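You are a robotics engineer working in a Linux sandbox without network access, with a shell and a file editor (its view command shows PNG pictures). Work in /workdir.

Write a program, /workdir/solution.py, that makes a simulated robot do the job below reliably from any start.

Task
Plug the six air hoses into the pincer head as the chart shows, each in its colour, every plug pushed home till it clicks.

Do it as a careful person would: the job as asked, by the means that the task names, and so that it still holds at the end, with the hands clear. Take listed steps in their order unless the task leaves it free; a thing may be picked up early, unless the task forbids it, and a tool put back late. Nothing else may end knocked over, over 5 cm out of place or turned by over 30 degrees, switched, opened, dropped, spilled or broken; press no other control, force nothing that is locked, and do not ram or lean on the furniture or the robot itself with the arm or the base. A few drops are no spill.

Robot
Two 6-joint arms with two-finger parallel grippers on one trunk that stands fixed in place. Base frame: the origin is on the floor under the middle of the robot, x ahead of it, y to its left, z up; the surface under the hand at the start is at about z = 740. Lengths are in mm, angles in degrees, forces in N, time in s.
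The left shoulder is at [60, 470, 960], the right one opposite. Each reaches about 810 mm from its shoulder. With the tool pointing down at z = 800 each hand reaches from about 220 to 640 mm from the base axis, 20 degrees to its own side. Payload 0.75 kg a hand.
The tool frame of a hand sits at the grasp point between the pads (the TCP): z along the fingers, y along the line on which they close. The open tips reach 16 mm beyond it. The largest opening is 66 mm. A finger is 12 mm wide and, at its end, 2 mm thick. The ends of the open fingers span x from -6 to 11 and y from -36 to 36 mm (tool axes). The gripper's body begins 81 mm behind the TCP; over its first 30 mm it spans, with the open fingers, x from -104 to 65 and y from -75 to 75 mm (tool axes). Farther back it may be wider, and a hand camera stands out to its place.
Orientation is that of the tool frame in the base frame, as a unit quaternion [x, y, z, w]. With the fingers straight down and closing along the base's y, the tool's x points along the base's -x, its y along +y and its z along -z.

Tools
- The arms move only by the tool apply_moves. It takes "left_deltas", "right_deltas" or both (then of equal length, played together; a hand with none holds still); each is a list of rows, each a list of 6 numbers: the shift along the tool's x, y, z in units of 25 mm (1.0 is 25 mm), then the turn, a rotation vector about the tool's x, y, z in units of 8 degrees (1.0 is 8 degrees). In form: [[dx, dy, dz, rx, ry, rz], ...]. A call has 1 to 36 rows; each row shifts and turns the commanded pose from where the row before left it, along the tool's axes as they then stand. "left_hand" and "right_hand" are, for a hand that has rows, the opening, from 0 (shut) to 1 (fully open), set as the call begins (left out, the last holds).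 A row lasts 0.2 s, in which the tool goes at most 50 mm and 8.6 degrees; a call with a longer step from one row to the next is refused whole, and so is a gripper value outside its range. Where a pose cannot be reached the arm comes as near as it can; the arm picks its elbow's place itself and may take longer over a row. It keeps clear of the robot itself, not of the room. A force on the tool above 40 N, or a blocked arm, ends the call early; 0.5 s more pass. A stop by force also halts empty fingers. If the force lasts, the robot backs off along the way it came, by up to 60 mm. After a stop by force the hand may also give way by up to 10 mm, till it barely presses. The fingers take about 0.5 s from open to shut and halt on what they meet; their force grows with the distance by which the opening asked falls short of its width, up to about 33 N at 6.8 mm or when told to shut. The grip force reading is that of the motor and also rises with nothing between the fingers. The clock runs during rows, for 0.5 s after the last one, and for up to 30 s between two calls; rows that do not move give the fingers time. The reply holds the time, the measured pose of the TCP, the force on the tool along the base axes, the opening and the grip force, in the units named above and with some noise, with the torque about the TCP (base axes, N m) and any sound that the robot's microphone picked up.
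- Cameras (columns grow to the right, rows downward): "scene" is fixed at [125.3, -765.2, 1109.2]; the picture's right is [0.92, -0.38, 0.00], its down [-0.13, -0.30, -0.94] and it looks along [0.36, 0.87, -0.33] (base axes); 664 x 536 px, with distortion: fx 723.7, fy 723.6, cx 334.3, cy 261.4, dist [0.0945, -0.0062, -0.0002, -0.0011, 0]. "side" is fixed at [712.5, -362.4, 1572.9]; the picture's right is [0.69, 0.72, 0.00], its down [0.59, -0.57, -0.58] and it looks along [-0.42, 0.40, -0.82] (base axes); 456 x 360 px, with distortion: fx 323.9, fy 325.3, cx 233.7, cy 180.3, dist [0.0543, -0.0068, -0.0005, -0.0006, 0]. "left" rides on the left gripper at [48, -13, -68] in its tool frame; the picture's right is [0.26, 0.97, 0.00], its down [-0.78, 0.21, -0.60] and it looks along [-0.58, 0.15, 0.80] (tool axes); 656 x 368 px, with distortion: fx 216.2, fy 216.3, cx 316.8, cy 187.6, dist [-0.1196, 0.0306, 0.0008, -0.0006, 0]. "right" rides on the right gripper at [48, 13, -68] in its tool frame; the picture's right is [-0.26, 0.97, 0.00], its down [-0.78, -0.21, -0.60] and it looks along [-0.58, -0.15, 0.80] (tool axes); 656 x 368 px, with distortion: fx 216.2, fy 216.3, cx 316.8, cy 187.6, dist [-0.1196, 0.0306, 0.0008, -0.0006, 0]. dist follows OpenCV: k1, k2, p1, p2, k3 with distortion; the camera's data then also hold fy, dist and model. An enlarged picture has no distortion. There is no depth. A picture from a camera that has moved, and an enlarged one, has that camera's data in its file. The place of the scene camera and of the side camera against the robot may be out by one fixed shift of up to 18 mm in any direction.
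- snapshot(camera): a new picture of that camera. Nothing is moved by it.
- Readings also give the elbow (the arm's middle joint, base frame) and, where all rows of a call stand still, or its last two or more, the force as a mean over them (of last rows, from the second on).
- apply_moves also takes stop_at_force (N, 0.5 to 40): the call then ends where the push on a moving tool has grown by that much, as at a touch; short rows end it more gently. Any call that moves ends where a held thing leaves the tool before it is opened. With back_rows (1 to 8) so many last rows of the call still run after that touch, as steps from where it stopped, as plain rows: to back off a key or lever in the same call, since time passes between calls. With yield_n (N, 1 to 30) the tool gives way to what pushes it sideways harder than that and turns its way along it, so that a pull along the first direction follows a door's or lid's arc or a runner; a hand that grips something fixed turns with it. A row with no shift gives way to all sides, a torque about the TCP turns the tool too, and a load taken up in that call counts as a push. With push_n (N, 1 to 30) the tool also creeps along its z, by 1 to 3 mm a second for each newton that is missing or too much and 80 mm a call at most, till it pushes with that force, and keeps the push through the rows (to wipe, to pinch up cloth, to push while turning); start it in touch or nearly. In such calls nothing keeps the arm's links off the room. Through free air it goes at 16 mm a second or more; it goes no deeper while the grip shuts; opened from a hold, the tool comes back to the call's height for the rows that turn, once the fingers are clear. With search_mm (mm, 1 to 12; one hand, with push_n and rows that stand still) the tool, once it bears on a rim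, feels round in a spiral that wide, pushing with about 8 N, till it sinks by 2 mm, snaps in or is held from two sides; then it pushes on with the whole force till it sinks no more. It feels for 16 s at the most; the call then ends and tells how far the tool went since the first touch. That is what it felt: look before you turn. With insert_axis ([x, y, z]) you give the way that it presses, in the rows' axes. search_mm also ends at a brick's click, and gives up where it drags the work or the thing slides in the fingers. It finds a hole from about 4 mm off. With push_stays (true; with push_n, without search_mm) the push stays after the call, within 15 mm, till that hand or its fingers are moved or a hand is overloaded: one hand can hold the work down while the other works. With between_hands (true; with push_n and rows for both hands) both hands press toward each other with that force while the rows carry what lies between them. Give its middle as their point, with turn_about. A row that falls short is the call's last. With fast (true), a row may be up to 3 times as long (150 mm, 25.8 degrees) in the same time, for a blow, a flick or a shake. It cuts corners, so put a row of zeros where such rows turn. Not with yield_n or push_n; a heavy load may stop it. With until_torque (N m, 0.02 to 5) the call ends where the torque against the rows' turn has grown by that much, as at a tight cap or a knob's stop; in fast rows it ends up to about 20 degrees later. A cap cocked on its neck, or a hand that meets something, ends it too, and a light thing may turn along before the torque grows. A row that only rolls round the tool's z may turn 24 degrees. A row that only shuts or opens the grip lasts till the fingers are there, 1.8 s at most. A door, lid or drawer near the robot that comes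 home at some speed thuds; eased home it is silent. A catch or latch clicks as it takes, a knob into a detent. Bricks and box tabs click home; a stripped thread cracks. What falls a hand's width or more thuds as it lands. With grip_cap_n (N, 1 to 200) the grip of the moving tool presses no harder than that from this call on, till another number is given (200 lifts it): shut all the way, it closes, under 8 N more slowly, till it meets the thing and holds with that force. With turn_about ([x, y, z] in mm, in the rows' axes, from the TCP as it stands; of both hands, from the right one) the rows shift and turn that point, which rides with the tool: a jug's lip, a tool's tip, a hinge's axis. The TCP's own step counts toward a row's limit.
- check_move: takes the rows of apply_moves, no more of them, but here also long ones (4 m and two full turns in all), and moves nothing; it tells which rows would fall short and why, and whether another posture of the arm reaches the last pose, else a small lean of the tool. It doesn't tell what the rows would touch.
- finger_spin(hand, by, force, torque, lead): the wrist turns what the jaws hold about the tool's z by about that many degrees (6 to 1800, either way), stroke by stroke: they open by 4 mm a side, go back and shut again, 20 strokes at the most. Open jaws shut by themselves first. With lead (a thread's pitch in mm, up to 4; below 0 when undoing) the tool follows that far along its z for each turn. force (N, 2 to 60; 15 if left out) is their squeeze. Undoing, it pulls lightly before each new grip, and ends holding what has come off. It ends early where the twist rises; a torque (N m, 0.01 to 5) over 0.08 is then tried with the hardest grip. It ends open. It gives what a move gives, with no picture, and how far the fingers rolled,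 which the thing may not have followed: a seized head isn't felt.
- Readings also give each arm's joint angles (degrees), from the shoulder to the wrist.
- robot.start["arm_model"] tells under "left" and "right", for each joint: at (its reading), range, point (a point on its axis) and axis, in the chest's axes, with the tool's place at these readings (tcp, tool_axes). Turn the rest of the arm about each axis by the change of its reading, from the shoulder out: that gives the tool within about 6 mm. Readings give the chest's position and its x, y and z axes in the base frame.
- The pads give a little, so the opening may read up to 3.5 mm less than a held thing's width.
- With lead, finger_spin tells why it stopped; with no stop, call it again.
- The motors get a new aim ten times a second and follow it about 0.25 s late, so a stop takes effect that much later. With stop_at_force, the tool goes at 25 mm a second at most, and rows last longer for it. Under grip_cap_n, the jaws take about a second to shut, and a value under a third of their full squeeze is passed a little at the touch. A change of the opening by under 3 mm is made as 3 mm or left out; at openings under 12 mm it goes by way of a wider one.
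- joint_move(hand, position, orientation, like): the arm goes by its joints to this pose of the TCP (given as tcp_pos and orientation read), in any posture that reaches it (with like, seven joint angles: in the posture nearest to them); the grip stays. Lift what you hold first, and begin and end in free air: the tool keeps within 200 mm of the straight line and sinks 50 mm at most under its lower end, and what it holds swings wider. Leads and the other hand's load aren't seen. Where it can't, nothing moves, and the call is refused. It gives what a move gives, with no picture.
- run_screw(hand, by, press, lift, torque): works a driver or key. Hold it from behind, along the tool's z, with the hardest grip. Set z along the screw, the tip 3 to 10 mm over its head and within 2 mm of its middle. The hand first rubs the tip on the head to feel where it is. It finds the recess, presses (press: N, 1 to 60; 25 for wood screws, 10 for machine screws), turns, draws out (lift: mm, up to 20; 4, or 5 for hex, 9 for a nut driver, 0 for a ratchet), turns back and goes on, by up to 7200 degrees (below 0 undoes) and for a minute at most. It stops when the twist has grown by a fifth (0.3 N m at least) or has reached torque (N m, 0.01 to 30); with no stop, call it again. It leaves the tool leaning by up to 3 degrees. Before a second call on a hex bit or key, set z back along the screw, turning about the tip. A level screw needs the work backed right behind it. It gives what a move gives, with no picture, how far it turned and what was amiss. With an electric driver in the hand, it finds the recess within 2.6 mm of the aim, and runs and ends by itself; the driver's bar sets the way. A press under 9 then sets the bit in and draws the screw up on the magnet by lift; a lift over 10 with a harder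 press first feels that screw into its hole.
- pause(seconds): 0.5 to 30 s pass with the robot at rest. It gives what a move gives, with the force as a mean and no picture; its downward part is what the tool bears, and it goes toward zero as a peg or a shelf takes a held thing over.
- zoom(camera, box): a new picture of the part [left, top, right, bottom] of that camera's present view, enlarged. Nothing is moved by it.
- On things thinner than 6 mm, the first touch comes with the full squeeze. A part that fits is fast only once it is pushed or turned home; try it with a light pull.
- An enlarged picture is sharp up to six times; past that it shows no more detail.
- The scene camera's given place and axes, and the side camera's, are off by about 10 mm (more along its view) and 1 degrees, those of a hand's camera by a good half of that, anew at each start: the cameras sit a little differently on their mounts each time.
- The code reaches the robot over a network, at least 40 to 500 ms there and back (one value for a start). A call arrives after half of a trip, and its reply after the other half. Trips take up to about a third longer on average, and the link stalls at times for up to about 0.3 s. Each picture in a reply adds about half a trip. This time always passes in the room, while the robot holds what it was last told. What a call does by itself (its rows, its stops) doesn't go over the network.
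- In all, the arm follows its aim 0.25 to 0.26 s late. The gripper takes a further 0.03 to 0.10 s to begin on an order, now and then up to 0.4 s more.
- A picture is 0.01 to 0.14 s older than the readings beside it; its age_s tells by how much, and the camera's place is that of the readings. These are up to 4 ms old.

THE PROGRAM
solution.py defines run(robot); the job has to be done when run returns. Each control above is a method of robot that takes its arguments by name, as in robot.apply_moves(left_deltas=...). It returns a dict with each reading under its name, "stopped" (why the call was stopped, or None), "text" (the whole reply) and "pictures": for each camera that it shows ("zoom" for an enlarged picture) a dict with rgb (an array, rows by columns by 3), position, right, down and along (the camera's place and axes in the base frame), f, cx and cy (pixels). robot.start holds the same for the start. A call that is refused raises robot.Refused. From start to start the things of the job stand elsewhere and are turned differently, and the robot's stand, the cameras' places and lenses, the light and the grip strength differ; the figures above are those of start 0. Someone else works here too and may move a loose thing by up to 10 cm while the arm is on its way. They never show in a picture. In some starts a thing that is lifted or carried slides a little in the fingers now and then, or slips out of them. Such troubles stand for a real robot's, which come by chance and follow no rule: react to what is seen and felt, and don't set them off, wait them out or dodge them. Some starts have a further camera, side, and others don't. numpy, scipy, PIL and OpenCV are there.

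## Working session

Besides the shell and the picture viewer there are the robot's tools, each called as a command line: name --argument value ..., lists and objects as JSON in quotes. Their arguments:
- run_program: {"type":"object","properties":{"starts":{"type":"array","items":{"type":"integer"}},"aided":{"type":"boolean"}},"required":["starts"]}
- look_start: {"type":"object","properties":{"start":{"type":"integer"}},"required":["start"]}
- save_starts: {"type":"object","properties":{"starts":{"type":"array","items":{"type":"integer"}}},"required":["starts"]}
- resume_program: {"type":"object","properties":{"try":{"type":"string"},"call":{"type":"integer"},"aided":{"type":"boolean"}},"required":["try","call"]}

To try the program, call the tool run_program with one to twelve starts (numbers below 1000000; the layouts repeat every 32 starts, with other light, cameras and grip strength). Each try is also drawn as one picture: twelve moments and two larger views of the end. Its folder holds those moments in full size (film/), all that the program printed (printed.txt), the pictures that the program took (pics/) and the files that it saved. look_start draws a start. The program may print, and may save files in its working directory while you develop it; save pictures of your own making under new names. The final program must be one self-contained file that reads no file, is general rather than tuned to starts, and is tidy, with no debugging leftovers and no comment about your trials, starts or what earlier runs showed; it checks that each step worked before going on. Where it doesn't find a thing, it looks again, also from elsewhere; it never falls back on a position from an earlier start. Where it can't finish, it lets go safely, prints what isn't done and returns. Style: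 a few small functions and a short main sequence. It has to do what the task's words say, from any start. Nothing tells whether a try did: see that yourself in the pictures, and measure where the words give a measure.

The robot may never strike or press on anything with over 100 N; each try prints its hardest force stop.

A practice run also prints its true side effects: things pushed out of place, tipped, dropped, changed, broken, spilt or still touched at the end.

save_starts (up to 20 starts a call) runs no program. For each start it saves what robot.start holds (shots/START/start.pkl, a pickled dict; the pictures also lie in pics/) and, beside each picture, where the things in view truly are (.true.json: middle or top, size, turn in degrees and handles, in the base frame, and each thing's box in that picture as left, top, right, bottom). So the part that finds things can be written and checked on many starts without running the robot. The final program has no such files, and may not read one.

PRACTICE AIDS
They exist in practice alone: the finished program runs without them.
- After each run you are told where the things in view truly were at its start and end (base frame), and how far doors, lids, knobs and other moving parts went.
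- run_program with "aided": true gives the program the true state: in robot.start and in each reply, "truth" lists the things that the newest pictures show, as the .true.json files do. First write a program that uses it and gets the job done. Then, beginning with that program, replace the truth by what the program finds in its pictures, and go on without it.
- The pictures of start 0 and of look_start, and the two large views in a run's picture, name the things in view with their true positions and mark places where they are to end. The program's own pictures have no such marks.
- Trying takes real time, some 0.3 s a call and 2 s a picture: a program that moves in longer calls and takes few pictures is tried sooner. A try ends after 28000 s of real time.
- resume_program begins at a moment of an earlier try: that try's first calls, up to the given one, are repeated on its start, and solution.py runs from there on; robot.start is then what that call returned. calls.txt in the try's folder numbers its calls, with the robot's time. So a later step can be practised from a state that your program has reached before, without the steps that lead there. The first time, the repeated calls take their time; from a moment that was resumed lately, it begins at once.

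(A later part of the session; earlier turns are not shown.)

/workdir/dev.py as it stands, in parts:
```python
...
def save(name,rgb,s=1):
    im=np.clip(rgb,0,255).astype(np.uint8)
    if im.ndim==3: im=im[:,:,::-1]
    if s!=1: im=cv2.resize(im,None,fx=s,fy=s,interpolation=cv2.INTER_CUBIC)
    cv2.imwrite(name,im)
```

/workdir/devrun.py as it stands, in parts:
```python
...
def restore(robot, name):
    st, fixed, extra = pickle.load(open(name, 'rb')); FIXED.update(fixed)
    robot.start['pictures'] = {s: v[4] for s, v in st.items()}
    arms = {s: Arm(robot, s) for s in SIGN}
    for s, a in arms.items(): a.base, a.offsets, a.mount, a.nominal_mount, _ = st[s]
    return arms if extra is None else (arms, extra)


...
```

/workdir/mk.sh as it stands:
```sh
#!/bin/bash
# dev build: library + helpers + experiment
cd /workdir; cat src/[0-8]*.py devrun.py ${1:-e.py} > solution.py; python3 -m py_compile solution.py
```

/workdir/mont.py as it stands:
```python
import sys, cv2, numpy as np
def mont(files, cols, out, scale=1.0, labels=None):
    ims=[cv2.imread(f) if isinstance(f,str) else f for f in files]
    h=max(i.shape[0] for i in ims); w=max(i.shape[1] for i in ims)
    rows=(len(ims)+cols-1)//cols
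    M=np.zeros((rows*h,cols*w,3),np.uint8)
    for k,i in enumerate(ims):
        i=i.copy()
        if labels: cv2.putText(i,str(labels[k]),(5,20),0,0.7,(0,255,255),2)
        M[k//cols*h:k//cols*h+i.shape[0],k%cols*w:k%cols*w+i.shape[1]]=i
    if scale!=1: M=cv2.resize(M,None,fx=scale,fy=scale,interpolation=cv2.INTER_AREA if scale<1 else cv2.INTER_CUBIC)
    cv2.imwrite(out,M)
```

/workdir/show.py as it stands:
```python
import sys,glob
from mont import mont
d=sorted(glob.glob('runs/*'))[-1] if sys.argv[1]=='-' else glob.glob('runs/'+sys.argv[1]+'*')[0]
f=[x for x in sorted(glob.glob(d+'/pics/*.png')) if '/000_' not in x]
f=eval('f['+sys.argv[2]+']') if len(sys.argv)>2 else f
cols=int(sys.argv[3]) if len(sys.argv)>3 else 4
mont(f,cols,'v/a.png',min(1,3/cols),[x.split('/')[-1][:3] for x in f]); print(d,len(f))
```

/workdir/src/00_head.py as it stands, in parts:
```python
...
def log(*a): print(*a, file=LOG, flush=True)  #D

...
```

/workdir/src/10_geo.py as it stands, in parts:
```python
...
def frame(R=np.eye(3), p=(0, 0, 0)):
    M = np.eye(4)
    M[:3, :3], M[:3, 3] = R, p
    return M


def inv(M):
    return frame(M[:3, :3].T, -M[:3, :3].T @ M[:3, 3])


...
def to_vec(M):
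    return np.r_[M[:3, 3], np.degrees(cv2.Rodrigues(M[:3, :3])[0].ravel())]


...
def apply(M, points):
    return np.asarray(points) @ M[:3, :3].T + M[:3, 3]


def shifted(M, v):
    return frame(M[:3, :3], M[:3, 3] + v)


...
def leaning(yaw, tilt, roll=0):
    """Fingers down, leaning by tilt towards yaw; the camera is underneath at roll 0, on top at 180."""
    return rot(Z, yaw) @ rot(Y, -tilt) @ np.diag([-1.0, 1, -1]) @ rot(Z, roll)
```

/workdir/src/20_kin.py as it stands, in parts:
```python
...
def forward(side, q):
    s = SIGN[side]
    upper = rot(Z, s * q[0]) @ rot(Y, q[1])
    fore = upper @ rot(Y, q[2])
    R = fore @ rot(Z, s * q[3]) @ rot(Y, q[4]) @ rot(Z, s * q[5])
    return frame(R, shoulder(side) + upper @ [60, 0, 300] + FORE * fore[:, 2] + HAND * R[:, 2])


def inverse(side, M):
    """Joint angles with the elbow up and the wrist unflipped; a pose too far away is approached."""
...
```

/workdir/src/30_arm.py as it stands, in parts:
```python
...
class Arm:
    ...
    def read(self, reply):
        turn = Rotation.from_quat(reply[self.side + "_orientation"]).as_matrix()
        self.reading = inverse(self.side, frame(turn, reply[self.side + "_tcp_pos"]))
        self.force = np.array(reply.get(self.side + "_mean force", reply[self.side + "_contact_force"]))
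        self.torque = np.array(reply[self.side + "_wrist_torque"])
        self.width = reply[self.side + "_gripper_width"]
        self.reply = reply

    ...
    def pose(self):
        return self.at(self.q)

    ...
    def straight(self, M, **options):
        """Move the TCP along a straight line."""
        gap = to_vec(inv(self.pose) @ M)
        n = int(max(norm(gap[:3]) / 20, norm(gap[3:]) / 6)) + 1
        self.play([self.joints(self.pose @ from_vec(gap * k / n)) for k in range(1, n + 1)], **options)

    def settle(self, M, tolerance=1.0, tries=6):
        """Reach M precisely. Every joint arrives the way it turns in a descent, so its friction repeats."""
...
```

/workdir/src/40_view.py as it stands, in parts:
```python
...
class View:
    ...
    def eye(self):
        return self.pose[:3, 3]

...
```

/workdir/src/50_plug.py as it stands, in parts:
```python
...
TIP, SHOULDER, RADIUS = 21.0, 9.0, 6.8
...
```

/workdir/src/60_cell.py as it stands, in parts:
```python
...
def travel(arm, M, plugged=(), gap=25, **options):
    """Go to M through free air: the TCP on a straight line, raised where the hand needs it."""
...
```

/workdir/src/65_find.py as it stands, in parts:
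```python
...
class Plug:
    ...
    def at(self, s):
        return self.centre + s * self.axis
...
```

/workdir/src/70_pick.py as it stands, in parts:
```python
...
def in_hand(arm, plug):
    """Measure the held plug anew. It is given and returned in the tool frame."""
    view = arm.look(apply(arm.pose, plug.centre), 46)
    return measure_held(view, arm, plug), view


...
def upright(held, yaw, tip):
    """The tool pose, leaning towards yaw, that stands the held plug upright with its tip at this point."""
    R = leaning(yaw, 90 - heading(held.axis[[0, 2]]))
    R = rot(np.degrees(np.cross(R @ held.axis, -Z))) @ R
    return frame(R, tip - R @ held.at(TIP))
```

```bash
cd /workdir; cat runs/016*/log.txt | cut -c1-190; python3 show.py 016 "1:" 3
```

```text
travel 14 lift 0.0 0.0 0.0
   l 200.8 p [ 49.  363.5 149.8] e [-1.   3.5 -0.2] F [-4.7  1.1  0.4] q [  5   5 120  49  62  68] w 65.9 
[red[ 38.  263.5 -36.2]h-97p0s0.38, red[134.3 213.3 -36.2]h-112p0s0.43, red[ 81.9 257.2 -36.2]h-97p0s0.39, red[171.5 197.5 -36.2]h-126p0s0.47]
travel 10 lift 0.0 0.0 0.0
   l 206.6 p [142.2 226.8   0.8] e [ 3.1  1.8 -1.5] F [-6.6  2.5  2.5] q [20 49 78 47 65 63] w 26.0 
near red[133.9 214.6 -35.7]h-114p0s0.52
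   l 209.8 p [138.7 227.1 -10.7] e [-0.4  1.   0.5] F [-7.8  3.5  3.1] q [20 50 78 47 65 61] w 26.0 
   l 211.8 p [139.2 226.3 -27. ] e [0.2 0.1 0.2] F [-5.9  3.2  3.7] q [20 52 77 48 64 60] w 26.0 
   l 213.9 p [139.6 225.1 -26.8] e [ 0.3 -1.2  0.2] F [-5.9  2.5  2.6] q [20 53 77 48 64 59] w 12.2 
expect [ 2.8  0.9 14.6] [18.4  0.8 28.8]
held [ 2.4 -0.3 14.5] tip [18.8 -0.4 27.8] ang 39.0 -0.3 [np.float64(0.37), np.float64(0.38), np.float64(0.38)]
   l 217.6 p [139.7 224.1  12.6] e [  0.1  -1.  -10.6] F [ 6.8 -2.3 -4.1] q [20 48 77 47 68 63] w 12.2 
held [ 2.5 -0.4 14.2] tip [18.4 -0.6 27.9] ang 40.6 -0.3 [np.float64(0.36), np.float64(0.37), np.float64(0.37)]
0 [ 70.4  57.   58.1 -56.1  59.6  97.9] 10.811513467323529
-15 [ 68.3  49.6  73.4 -63.9  42.7  96.9] 18.253125267685256
-30 [ 64.8  44.8  83.4 -73.7  26.9  95.8] 15.825556971847675
-45 [ 60.3  42.1  88.9 -86.9  11.7  96.4] 0.5395468707848092
-60 [  55.2   41.6   90.   103.6    3.7 -107.2] -7.453747231460035
-75 [ 50.3  43.1  86.8  79.6  18.7 -96.2] 7.612193647550477
-90 [ 46.3  46.8  79.1  68.5  34.2 -96.9] 21.03739048207632
-105 [ 43.5  52.8  66.8  59.7  50.5 -98.2] 15.056212719197603
travel 27 lift 186.0 167.0 0.0
   l 228.4 p [67.1 12.2 63.1] e [-0.3  3.1  6. ] F [-4.8  5.5  1.9] q [ 46  43  80  63  35 -91] w 12.2 
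   l 231.4 p [71.6  6.1 45.8] e [ 4.2 -3.1  5.7] F [ 1.1 -0.1  1.9] q [ 46  46  78  67  34 -96] w 12.2 
   l 233.7 p [66.8  9.5 39.8] e [-0.6  0.4 -0.4] F [ 0.5 -0.1  0.9] q [ 46  46  79  67  35 -96] w 12.2 
held [ 2.4 -1.3 14.4] tip [18.7 -1.4 27.6] ang 39.0 -0.5 [np.float64(0.3), np.float64(0.31), np.float64(0.31)]
hole [ 0.2 -0.1  0.3] 1.0 tip [-1.7  0.9  7.3]
   l 237.3 p [65.9 13.  30.5] e [-2.5  3.4 -4.7] F [-3.7  5.3  3.2] q [  46   47   81   72   35 -100] w 12.2 
   l 239.6 p [67.7  8.6 36. ] e [-0.7 -1.   0.8] F [-3.1  4.2  2.4] q [  46   47   80   72   34 -100] w 12.2 
   l 242.0 p [68.6  9.6 34.4] e [ 0.2  0.  -0.8] F [-3.3  4.6  2.4] q [  46   47   79   71   35 -100] w 12.2 
held [ 2.3 -1.2 14.1] tip [18.  -1.3 28. ] ang 41.6 -0.2 [np.float64(0.3), np.float64(0.31), np.float64(0.31)]
hole [0.1 0.  0. ] 1.0 tip [ 0.2 -0.7  2.7]
   l 246.2 p [70.8  7.1 38.5] e [ 2.6 -1.9  3.9] F [-0.5  1.3  2.4] q [ 46  47  78  66  34 -94] w 12.2 
   l 248.7 p [68.7  7.8 36. ] e [ 0.4 -1.2  1.4] F [ 1.  -0.1  1.6] q [ 46  47  78  66  35 -94] w 12.2 
   l 251.1 p [68.3 10.4 33.1] e [ 0.1  1.4 -1.5] F [-0.2  1.2  0.9] q [ 46  47  79  65  34 -94] w 12.2 
   l 253.4 p [69.1  8.6 36. ] e [ 0.9 -0.4  1.4] F [ 1.1 -0.9  1.1] q [ 46  47  78  66  34 -94] w 12.2 
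   l 255.7 p [66.3  9.6 32.9] e [-1.9  0.6 -1.7] F [-0.3  0.6  2.5] q [ 46  47  78  65  35 -93] w 12.2 
   l 258.1 p [69.3  7.7 35.6] e [ 1.  -1.3  1. ] F [0.5 0.2 2.2] q [ 46  47  78  66  35 -94] w 12.2 
   l 260.5 p [69.2  8.  31.8] e [ 1.  -1.   2.8] F [1.4 0.1 4.3] q [ 46  47  78  67  34 -96] w 12.2 
tip [ 1.  -1.4 -0.1] [ 0.   0.1 -0.1]
   l 263.5 p [69.3  8.  31.8] e [ 1.  -1.   7.7] F [-2.5  4.3  9.5] q [ 46  47  78  67  34 -95] w 12.2 
tip [ 1.1 -1.3 -0.3] [-0.   0.1 -0. ]
   l 267.0 p [69.   4.4 28.2] e [ 0.7 -4.6  8.2] F [-2.6  3.6 13.9] q [ 47  48  78  68  34 -97] w 12.0 
tip [ 1.  -5.1 -3.7] [-0.1 -0.  -0. ]
   l 269.5 p [69.3  4.5 26.9] e [ 1.  -4.5  6.8] F [ 0.8 -1.8 13.4] q [ 47  48  78  68  34 -97] w 12.2 
tip [ 1.3 -5.  -5. ] [-0.2 -0.   0. ]
   l 272.1 p [69.3  5.  26.6] e [ 1.  -4.   6.5] F [ 4.6 -6.1 16. ] q [ 47  48  78  68  34 -97] w 12.2 
tip [ 1.3 -4.4 -5.4] [-0.2  0.1 -0.1]
   l 274.4 p [69.3 12.1 19.3] e [ 1.1  3.1 -0.7] F [ 2.9 -2.8 16.8] q [ 46  48  79  67  34 -96] w 12.2 
tip [  1.1   3.3 -12.8] [-0.2 -0.1  0. ]
   l 276.4 p [69.7 13.8 17.2] e [ 1.5  4.8 -2.9] F [-2.8  4.4 17.9] q [ 46  48  79  67  34 -96] w 12.2 
tip [  1.2   5.2 -14.9] [-0.2 -0.  -0.1]
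   l 278.7 p [69.9 12.9 17.1] e [ 1.6  3.9 -3. ] F [-1.9  7.5 18.5] q [ 46  49  78  68  34 -97] w 12.0 
tip [  1.4   4.  -15. ] [-0.1  0.1 -0.1]
held [-6.9 -0.9  5.7] tip [ 2.3 -0.9 24.6] ang 63.9 -0.1 [np.float64(0.18), np.float64(0.41), np.float64(0.41)]
runs/016_start6 11
```

View /workdir/v/a.png

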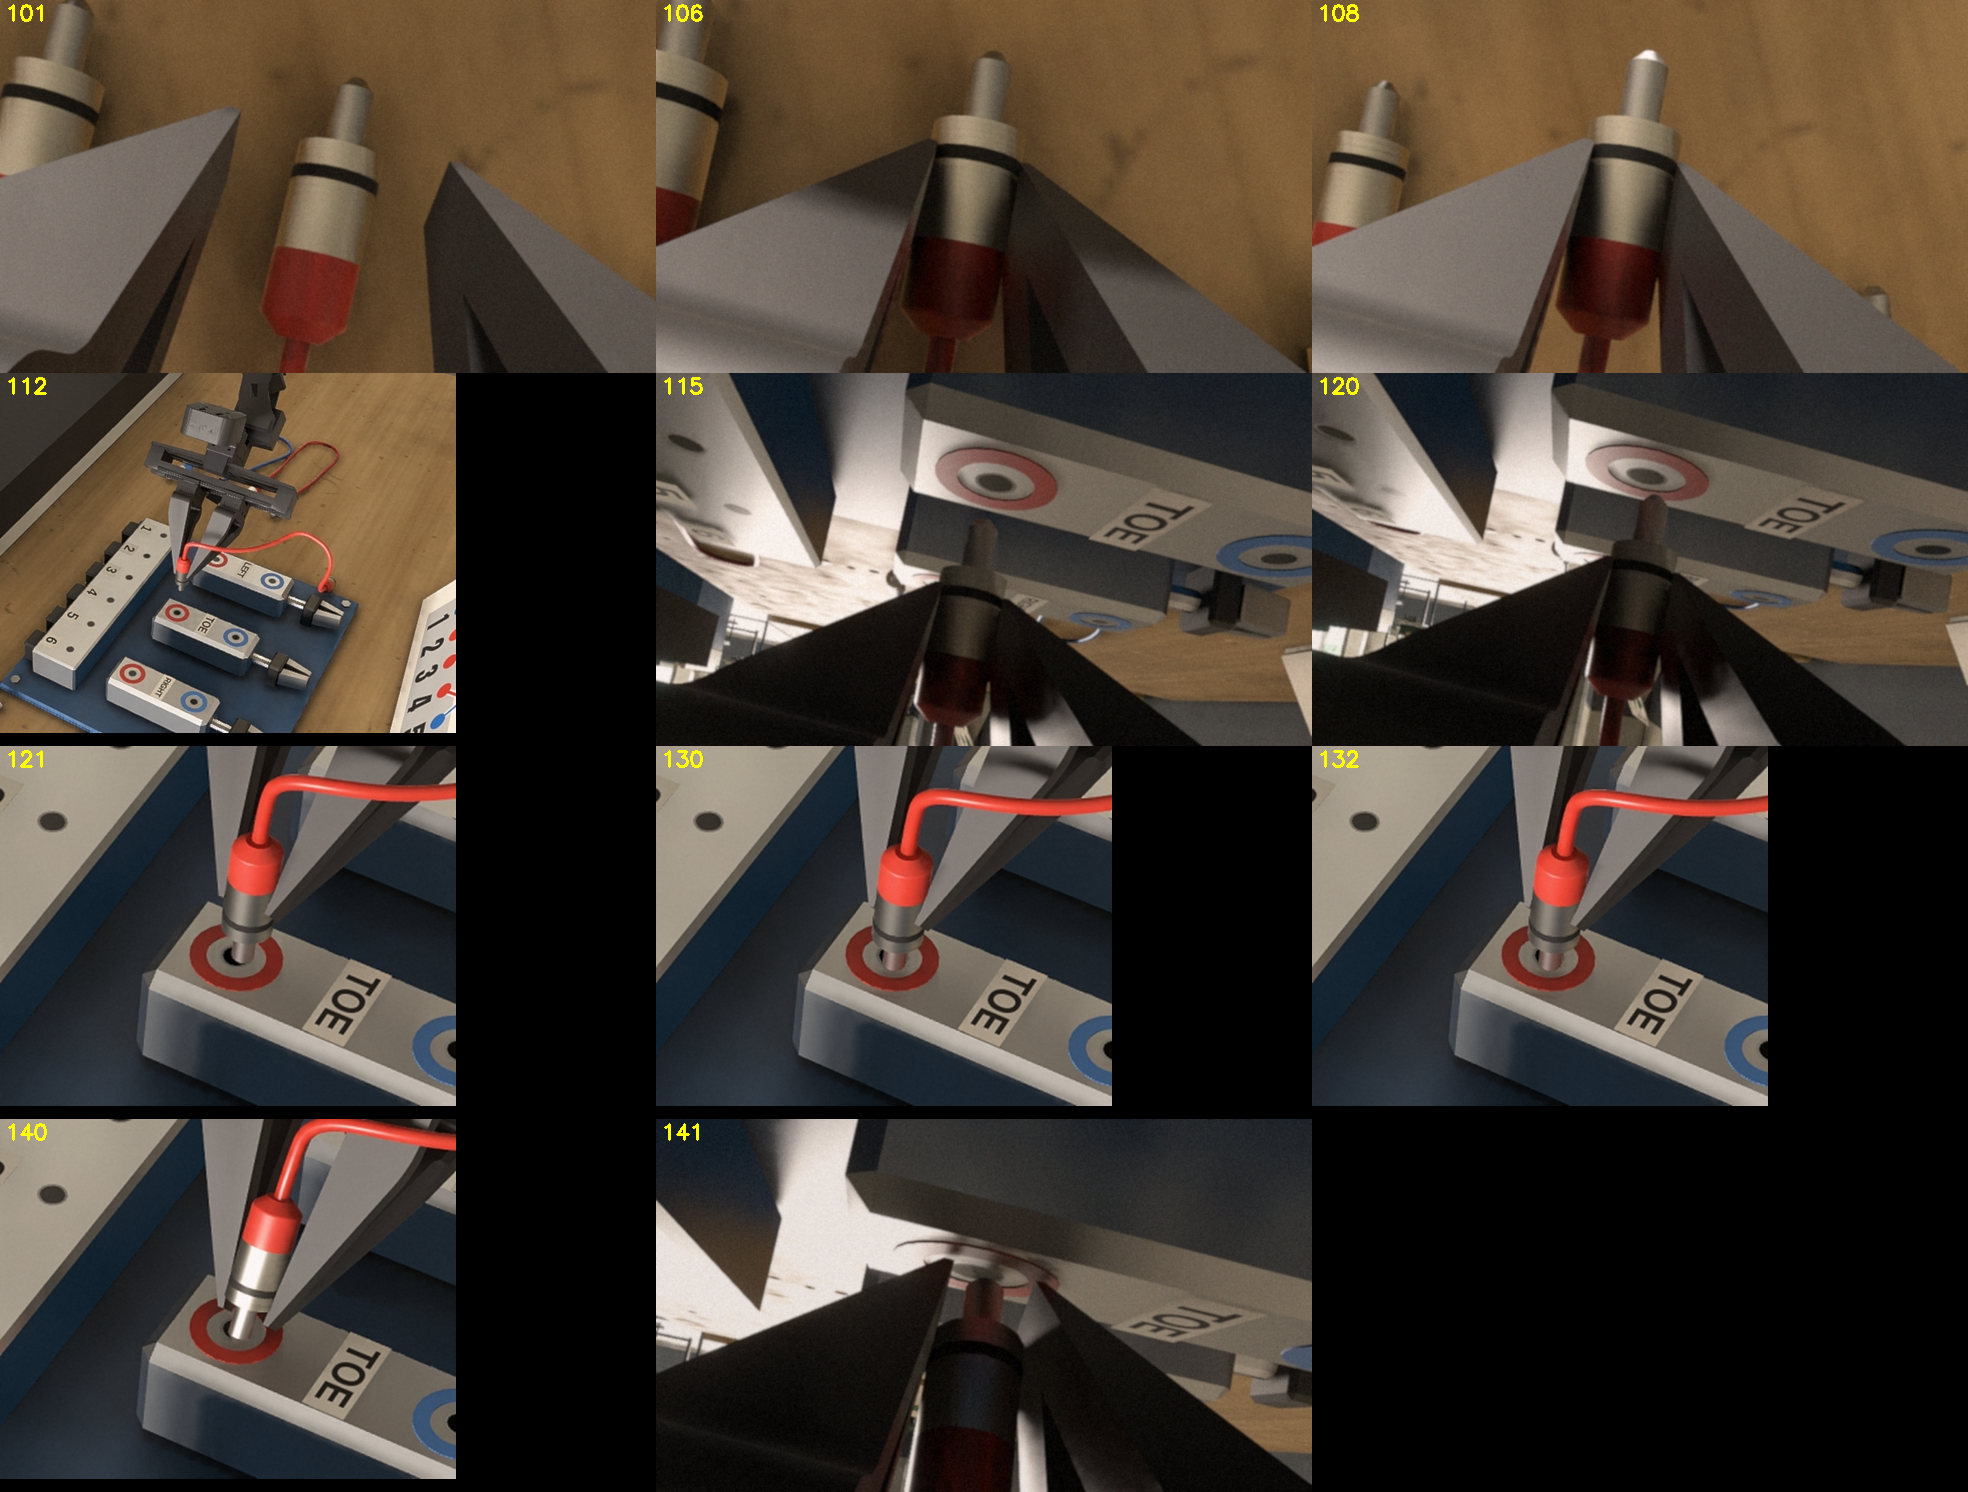

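```bash
cd /workdir; sed -n '/^1[12][0-9] /p' runs/016_start6/calls.txt | tr '\n' ';'; cat > e.py <<'E'


def run(robot):
    arms, (c, d, hole) = restore(robot, '/workdir/runs/016_start6/st2.pkl'); arm = arms['left']; held = Plug('red', c, d, 1)
    tip = lambda: apply(arm.pose, held.at(TIP)) - hole
    rng = np.random.default_rng(1); out = []
    for k in range(36):
        off = np.r_[rng.uniform(-1.3, 1.3, 2), 0]
        arm.settle(upright(held, -90, hole + off + 2.5 * Z), 1.2, 3)
        a = tip(); M = arm.pose
        arm.straight(shifted(M, -(a[2] + 3.5) * Z), step=1.5, still=2)
        b = tip(); log('TRY', a, b, arm.force); out.append(np.r_[a, b])
        arm.straight(shifted(arm.pose, 18 * Z), step=6)
        if k % 6 == 5: held = in_hand(arm, held)[0]
    np.save('out.npy', out)
    # stiffness
    arm = arms['right']; h = 'right'; D = []
    M = frame(leaning(20, 48), (60, -190, -20)); travel(arm, M, opening=0, gap=5, still=4); arm.settle(M)
    c = arm.reading.copy(); c0 = c.copy()
    def step(c1):
        nonlocal c
        P = [forward(h, q) for q in np.linspace(c, c1, 4)]; c = c1
        arm.read(robot.apply_moves(right_deltas=[(to_vec(inv(a) @ b) / [25, 25, 25, 8, 8, 8]).tolist() for a, b in zip(P, P[1:])] + [[0] * 6] * 4))
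        D.append(np.r_[c, arm.reading, arm.force, arm.torque]); log(arm.pose[:3, 3], arm.force, arm.reply['stopped'])
    for z in (5, 10, 15, 20, 25, 30, 36, 42):
        step(inverse(h, shifted(forward(h, c0), -z * Z)))
        if arm.force[2] > 20: break
    c1 = c.copy()
    for j in range(6):
        for s in (1, -1): step(c1 + s * np.eye(6)[j] * [2, .8, .8, 4, 2, 4][j])
    np.save('D.npy', D)
E
./mk.sh
```

```text
110 278.7 s apply_moves;111 279.1 s zoom;112 279.8 s zoom;
```

resume_program --try "runs/016_start6" --call 121 --aided true

```text
refused: call: 1 to 112 in that try
```

```bash
cd /workdir; grep -E "^(TRY|held)" runs/017*/log.txt | cut -c1-100; tail -20 runs/017*/log.txt | cut -c1-100 | tr '\n' ';'
```

```text
grep: runs/017*/log.txt: No such file or directory
tail: cannot open 'runs/017*/log.txt' for reading: No such file or directory
```

```bash
cd /workdir && ls && cat mk.sh && cat e.py && cat devrun.py && wc -l src/* && cat runs/016_start6/calls.txt | tail -40
```

```text
__pycache__
base.py
cal0.py
dev.py
devrun.py
e.py
exp0.py
kin.py
lib.py
log.txt
m1.py
mk.sh
mont.py
old
pics
plot.py
runs
shots
show.py
solution.py
src
start0
t.py
t2.py
truth.py
v
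vis0.py
vis1.py
#!/bin/bash
# dev build: library + helpers + experiment
cd /workdir; cat src/[0-8]*.py devrun.py ${1:-e.py} > solution.py; python3 -m py_compile solution.py


def run(robot):
    arms, (c, d, hole) = restore(robot, '/workdir/runs/016_start6/st2.pkl'); arm = arms['left']; held = Plug('red', c, d, 1)
    tip = lambda: apply(arm.pose, held.at(TIP)) - hole
    rng = np.random.default_rng(1); out = []
    for k in range(36):
        off = np.r_[rng.uniform(-1.3, 1.3, 2), 0]
        arm.settle(upright(held, -90, hole + off + 2.5 * Z), 1.2, 3)
        a = tip(); M = arm.pose
        arm.straight(shifted(M, -(a[2] + 3.5) * Z), step=1.5, still=2)
        b = tip(); log('TRY', a, b, arm.force); out.append(np.r_[a, b])
        arm.straight(shifted(arm.pose, 18 * Z), step=6)
        if k % 6 == 5: held = in_hand(arm, held)[0]
    np.save('out.npy', out)
    # stiffness
    arm = arms['right']; h = 'right'; D = []
    M = frame(leaning(20, 48), (60, -190, -20)); travel(arm, M, opening=0, gap=5, still=4); arm.settle(M)
    c = arm.reading.copy(); c0 = c.copy()
    def step(c1):
        nonlocal c
        P = [forward(h, q) for q in np.linspace(c, c1, 4)]; c = c1
        arm.read(robot.apply_moves(right_deltas=[(to_vec(inv(a) @ b) / [25, 25, 25, 8, 8, 8]).tolist() for a, b in zip(P, P[1:])] + [[0] * 6] * 4))
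        D.append(np.r_[c, arm.reading, arm.force, arm.torque]); log(arm.pose[:3, 3], arm.force, arm.reply['stopped'])
    for z in (5, 10, 15, 20, 25, 30, 36, 42):
        step(inverse(h, shifted(forward(h, c0), -z * Z)))
        if arm.force[2] > 20: break
    c1 = c.copy()
    for j in range(6):
        for s in (1, -1): step(c1 + s * np.eye(6)[j] * [2, .8, .8, 4, 2, 4][j])
    np.save('D.npy', D)


FIXED = {}


def dump(arms, name='st.pkl', extra=None):
    pickle.dump(({s: (a.base, a.offsets, a.mount, a.nominal_mount, {k: a.lens[k] for k in ('rgb', 'f', 'cx', 'cy', 'position', 'right', 'down', 'along')}) for s, a in arms.items()}, FIXED, extra), open(name, 'wb'))


def restore(robot, name):
    st, fixed, extra = pickle.load(open(name, 'rb')); FIXED.update(fixed)
    robot.start['pictures'] = {s: v[4] for s, v in st.items()}
    arms = {s: Arm(robot, s) for s in SIGN}
    for s, a in arms.items(): a.base, a.offsets, a.mount, a.nominal_mount, _ = st[s]
    return arms if extra is None else (arms, extra)


def fresh(robot):
    FIXED.update({k: {n: v[n] for n in ('rgb', 'f', 'cx', 'cy', 'position', 'right', 'down', 'along')} for k, v in robot.start['pictures'].items() if k in ('side', 'scene')})
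    return {s: Arm(robot, s) for s in SIGN}


def peek(arm, c, half=200, cam=None):
    cam = cam or ('side' if 'side' in FIXED else 'scene'); c = apply(inv(arm.base), np.array(c, float))
    sc = FIXED[cam]; u = View(sc, None, camera_pose(sc)).project(c); k = half * sc['f'] / norm(c - sc['position']); h, w = sc['rgb'].shape[:2]
    return arm.robot.zoom(camera=cam, box=[max(0, int(u[0] - k)), max(0, int(u[1] - .8 * k)), min(w, int(u[0] + k)), min(h, int(u[1] + .8 * k))])


VIEWS = []


def keep(view, tag, *extra):
    VIEWS.append((tag, cv2.imencode('.png', view.rgb)[1], view.f, view.centre, view.pose, extra))
    pickle.dump(VIEWS, open('views.pkl', 'wb'))
    return view


def views(path):
    out = []
    for tag, png, f, c, pose, extra in pickle.load(open(path, 'rb')):
        out.append((tag, View(dict(rgb=cv2.imdecode(png, 1), f=f, cx=c[0], cy=c[1]), None, pose), extra))
    return out


def draw(view, c, d, im=None, col=(0, 255, 0)):
    im = view.rgb.copy() if im is None else im
    for u in view.project(on_plug(view.eye, c, d, plug_edges())): cv2.circle(im, tuple((u * 16).astype(int)), 14, col, -1, 16, 4)
    return im
   21 src/00_head.py
   52 src/10_geo.py
   45 src/20_kin.py
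  107 src/30_arm.py
   84 src/40_view.py
   67 src/50_plug.py
   98 src/60_cell.py
   37 src/65_find.py
   53 src/70_pick.py
  564 total
73 193.8 s apply_moves
74 200.8 s apply_moves
75 201.3 s zoom
76 206.6 s apply_moves
77 207.0 s zoom
78 209.8 s apply_moves
79 211.8 s apply_moves
80 213.9 s apply_moves
81 214.3 s zoom
82 217.6 s apply_moves
83 218.1 s zoom
84 227.1 s apply_moves
85 228.4 s apply_moves
86 228.8 s zoom
87 231.4 s apply_moves
88 233.7 s apply_moves
89 234.2 s zoom
90 237.3 s apply_moves
91 239.6 s apply_moves
92 242.0 s apply_moves
93 242.5 s zoom
94 243.6 s zoom
95 246.2 s apply_moves
96 248.7 s apply_moves
97 251.1 s apply_moves
98 253.4 s apply_moves
99 255.7 s apply_moves
100 258.1 s apply_moves
101 260.5 s apply_moves
102 260.9 s zoom
103 263.5 s apply_moves
104 264.0 s zoom
105 267.0 s apply_moves
106 269.5 s apply_moves
107 272.1 s apply_moves
108 274.4 s apply_moves
109 276.4 s apply_moves
110 278.7 s apply_moves
111 279.1 s zoom
112 279.8 s zoom
```

```bash
cd /workdir && cat src/00_head.py src/10_geo.py src/20_kin.py src/30_arm.py
```

```text
import cv2
import numpy as np
from scipy.optimize import least_squares
from scipy.spatial.transform import Rotation
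import pickle  #D
np.set_printoptions(suppress=True, precision=1, linewidth=200)  #D
LOG = open('log.txt', 'a')  #D
def log(*a): print(*a, file=LOG, flush=True)  #D

# The head's frame: origin in the middle of the numbered row, x towards the pincers, z up.
PORTS = {str(i + 1): (0, 100 - 40 * i) for i in range(6)}
PORTS.update({f"{name} {colour}": (x, y) for colour, x in (("red", 67), ("blue", 132))
              for name, y in (("LEFT", 95), ("TOE", 0), ("RIGHT", -95))})
PORTS = {name: np.array([x, y, 0.0]) for name, (x, y) in PORTS.items()}
HOLES = np.array(list(PORTS.values()))
TABLE = -43.0
# Solid parts as (x from, x to, y from, y to, top).
BLOCKS = np.array([(-52, 215, -148, 148, -35), (-47, 16, -118, 118, 0)]
                  + [(50, 148, y - 18, y + 18, 0) for y in (-95, 0, 95)]
                  + [(148, 215, y - 14, y + 14, -6) for y in (-95, 0, 95)]
                  + [(250, 450, -210, 210, 240)], float)


# ---------------------------------------------------------------- geometry

X, Y, Z = np.eye(3)


def frame(R=np.eye(3), p=(0, 0, 0)):
    M = np.eye(4)
    M[:3, :3], M[:3, 3] = R, p
    return M


def inv(M):
    return frame(M[:3, :3].T, -M[:3, :3].T @ M[:3, 3])


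def rot(axis, degrees=1):
    return cv2.Rodrigues(np.radians(degrees) * np.asarray(axis, float))[0]


def to_vec(M):
    return np.r_[M[:3, 3], np.degrees(cv2.Rodrigues(M[:3, :3])[0].ravel())]


def from_vec(v):
    return frame(rot(v[3:]), v[:3])


def apply(M, points):
    return np.asarray(points) @ M[:3, :3].T + M[:3, 3]


def shifted(M, v):
    return frame(M[:3, :3], M[:3, 3] + v)


def norm(v):
    return np.linalg.norm(v, axis=-1)


def unit(v):
    return v / (norm(v)[..., None] + 1e-12)


def heading(v):
    return np.degrees(np.arctan2(v[1], v[0]))


def leaning(yaw, tilt, roll=0):
    """Fingers down, leaning by tilt towards yaw; the camera is underneath at roll 0, on top at 180."""
    return rot(Z, yaw) @ rot(Y, -tilt) @ np.diag([-1.0, 1, -1]) @ rot(Z, roll)


# ---------------------------------------------------------------- kinematics

SIGN = {"left": -1, "right": 1}
UPPER, FORE, HAND = np.hypot(300, 60), 300.0, 199.7
LOW, HIGH = np.array([[-170, -100, 5, -168, 12, -168], [170, 68, 172, 168, 121, 168.0]])
REACH = 596


def shoulder(side):
    return np.array([60, -470 * SIGN[side], 960.0])


def forward(side, q):
    s = SIGN[side]
    upper = rot(Z, s * q[0]) @ rot(Y, q[1])
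    fore = upper @ rot(Y, q[2])
    R = fore @ rot(Z, s * q[3]) @ rot(Y, q[4]) @ rot(Z, s * q[5])
    return frame(R, shoulder(side) + upper @ [60, 0, 300] + FORE * fore[:, 2] + HAND * R[:, 2])


def inverse(side, M):
    """Joint angles with the elbow up and the wrist unflipped; a pose too far away is approached."""
    s, w = SIGN[side], M[:3, 3] - HAND * M[:3, 2] - shoulder(side)
    d = min(norm(w), REACH + 6)
    zenith = np.arctan2(norm(w[:2]), w[2])
    upper = np.degrees(zenith - np.arccos((UPPER ** 2 + d * d - FORE ** 2) / (2 * UPPER * d)) - np.arctan(0.2))
    fore = np.degrees(zenith + np.arccos((FORE ** 2 + d * d - UPPER ** 2) / (2 * FORE * d)))
    R = (rot(Z, heading(w)) @ rot(Y, fore)).T @ M[:3, :3]
    return np.array([s * heading(w), upper, fore - upper, s * heading(R[:2, 2]),
                     np.degrees(np.arccos(np.clip(R[2, 2], -1, 1))), s * heading(R[2, :2] * [-1, 1])])


def hand_outline(opening):
    """Points on the hand's outer edges in the tool frame."""
    w, edges = opening / 2, []
    for s in (-1, 1):
        edges += [[(-40, 27 * s, -80), (-104, 27 * s, -98), (-116, 27 * s, -121), (-75, 27 * s, -140), (-35, 27 * s, -200)],
                  [(30, 27 * s, -75), (54, 27 * s, -72), (62, 27 * s, -83), (35, 27 * s, -200)],
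                  [(-24, 77 * s, -99), (-24, 77 * s, -73), (24, 77 * s, -73), (24, 77 * s, -99)]]
        for t in (-1, 1):
            edges += [[(4 * t, s * (w + 2), 16), (13 * t, s * (w + 13), -13), (28 * t, s * (w + 21), -50),
                       (24 * t, 77 * s, -73)], [(4 * t, s * w, 16), (28 * t, s * w, -50)]]
    return np.vstack([np.linspace(a, b, 6) for edge in edges for a, b in zip(edge, edge[1:])])


# ---------------------------------------------------------------- arms

class Trouble(Exception):
    """A step did not work out."""


def camera_pose(picture):
    U, _, V = np.linalg.svd(np.array([picture["right"], picture["down"], picture["along"]]).T)
    return frame(U @ V, picture["position"])


class Arm:
    """One arm in the head's frame. Its true pose is the reading corrected by the calibration."""

    def __init__(self, robot, side):
        self.robot, self.side, self.sign = robot, side, SIGN[side]
        self.lens = robot.start["pictures"][side]
        self.read(robot.start)
        self.base, self.offsets = frame(p=(-400, 0, TABLE - 740)), np.zeros(6)
        self.mount = self.nominal_mount = inv(forward(side, self.reading)) @ camera_pose(self.lens)

    def read(self, reply):
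        turn = Rotation.from_quat(reply[self.side + "_orientation"]).as_matrix()
        self.reading = inverse(self.side, frame(turn, reply[self.side + "_tcp_pos"]))
        self.force = np.array(reply.get(self.side + "_mean force", reply[self.side + "_contact_force"]))
        self.torque = np.array(reply[self.side + "_wrist_torque"])
        self.width = reply[self.side + "_gripper_width"]
        self.reply = reply

    @property
    def q(self):
        return self.reading + self.offsets

    @property
    def pose(self):
        return self.at(self.q)

    def at(self, q):
        return self.base @ forward(self.side, q)

    def joints(self, M):
        return inverse(self.side, inv(self.base) @ M)

    def room(self, M):
        """Degrees to the nearest joint limit; negative where the pose is out of reach."""
        reading = self.joints(M) - self.offsets
        stretch = REACH - norm(apply(inv(self.base) @ M, -HAND * Z) - shoulder(self.side))
        return min((reading - LOW).min(), (HIGH - reading).min(), stretch / 2)

    def with_wrist(self, q, position):
        """Keep the wrist angles of q and bring the TCP to position with the first three joints."""
        q = q.copy()
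        for _ in range(10):
            q[:3] += 0.7 * (self.joints(frame(self.at(q)[:3, :3], position)) - q)[:3]
        return q

    def play(self, waypoints, opening=None, still=1, step=30, **options):
        """Run through joint waypoints. Starting from the measured pose takes up what the joints lag."""
        rows, q0 = [], self.reading
        for q1 in np.reshape(waypoints, (-1, 6)) - self.offsets:
            gap = to_vec(inv(forward(self.side, q0)) @ forward(self.side, q1))
            n = int(max(norm(gap[:3]) / step, norm(gap[3:]) / 6.5, abs(q1 - q0).max() / 10)) + 1
            poses = [forward(self.side, q) for q in np.linspace(q0, q1, n + 1)]
            rows += [(to_vec(inv(a) @ b) / [25, 25, 25, 8, 8, 8]).tolist() for a, b in zip(poses, poses[1:])]
            q0 = q1
        rows += [[0.0] * 6] * still
        if opening is not None:
            options[self.side + "_hand"] = opening / 66
        for i in range(0, len(rows), 36):
            self.read(self.robot.apply_moves(**{self.side + "_deltas": rows[i:i + 36]}, **options))
            if self.reply["stopped"]:
                break
        odd = [l for l in self.reply['text'].split('\n') if not l.startswith(('time_s', 'left_', 'right_', 'chest', 'left joints', 'right joints'))]  #D
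        log('  ', self.side[0], self.reply['time_s'], 'p', self.pose[:3, 3], 'e', self.pose[:3, 3] - self.at(q0 + self.offsets)[:3, 3], 'F', self.force, 'q', self.q.round().astype(int), 'w', self.width, self.reply['stopped'] or '', *odd)  #D

    def straight(self, M, **options):
        """Move the TCP along a straight line."""
        gap = to_vec(inv(self.pose) @ M)
        n = int(max(norm(gap[:3]) / 20, norm(gap[3:]) / 6)) + 1
        self.play([self.joints(self.pose @ from_vec(gap * k / n)) for k in range(1, n + 1)], **options)

    def settle(self, M, tolerance=1.0, tries=6):
        """Reach M precisely. Every joint arrives the way it turns in a descent, so its friction repeats."""
        q = self.joints(M)
        rise = self.joints(shifted(M, 8 * Z)) - q
        back = q + rise + np.where(abs(rise) > 0.05, np.sign(rise), -1) * [1.2, 1.0, 0.9, 1.0, 1.0, 1.0]
        for attempt in range(tries):
            self.play([back, back, *np.linspace(back, q, 4)])
            if norm((self.pose[:3, 3] - M[:3, 3]) * [1, 1, 0.6]) < tolerance:
                break

    def zoom(self, box):
        """An undistorted picture with the calibrated camera pose."""
        picture = self.robot.zoom(camera=self.side, box=[int(b) for b in box])["pictures"]["zoom"]
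        reading = inverse(self.side, camera_pose(picture) @ inv(self.nominal_mount))
        return View(picture, reading, self.at(reading + self.offsets) @ self.mount)

    def look(self, point, radius):
        """An enlarged picture round a point."""
        p = apply(inv(self.pose @ self.mount), point)
        rows, columns = self.lens["rgb"].shape[:2]
        half = np.clip(radius * self.lens["f"] / p[2], 55, 240) * np.array([1, rows / columns])
        middle = p[:2] / p[2] * self.lens["f"] + [self.lens["cx"], self.lens["cy"]]
        middle = np.clip(middle, half, [columns, rows] - half)
        return self.zoom(np.r_[middle - half, middle + half])
```

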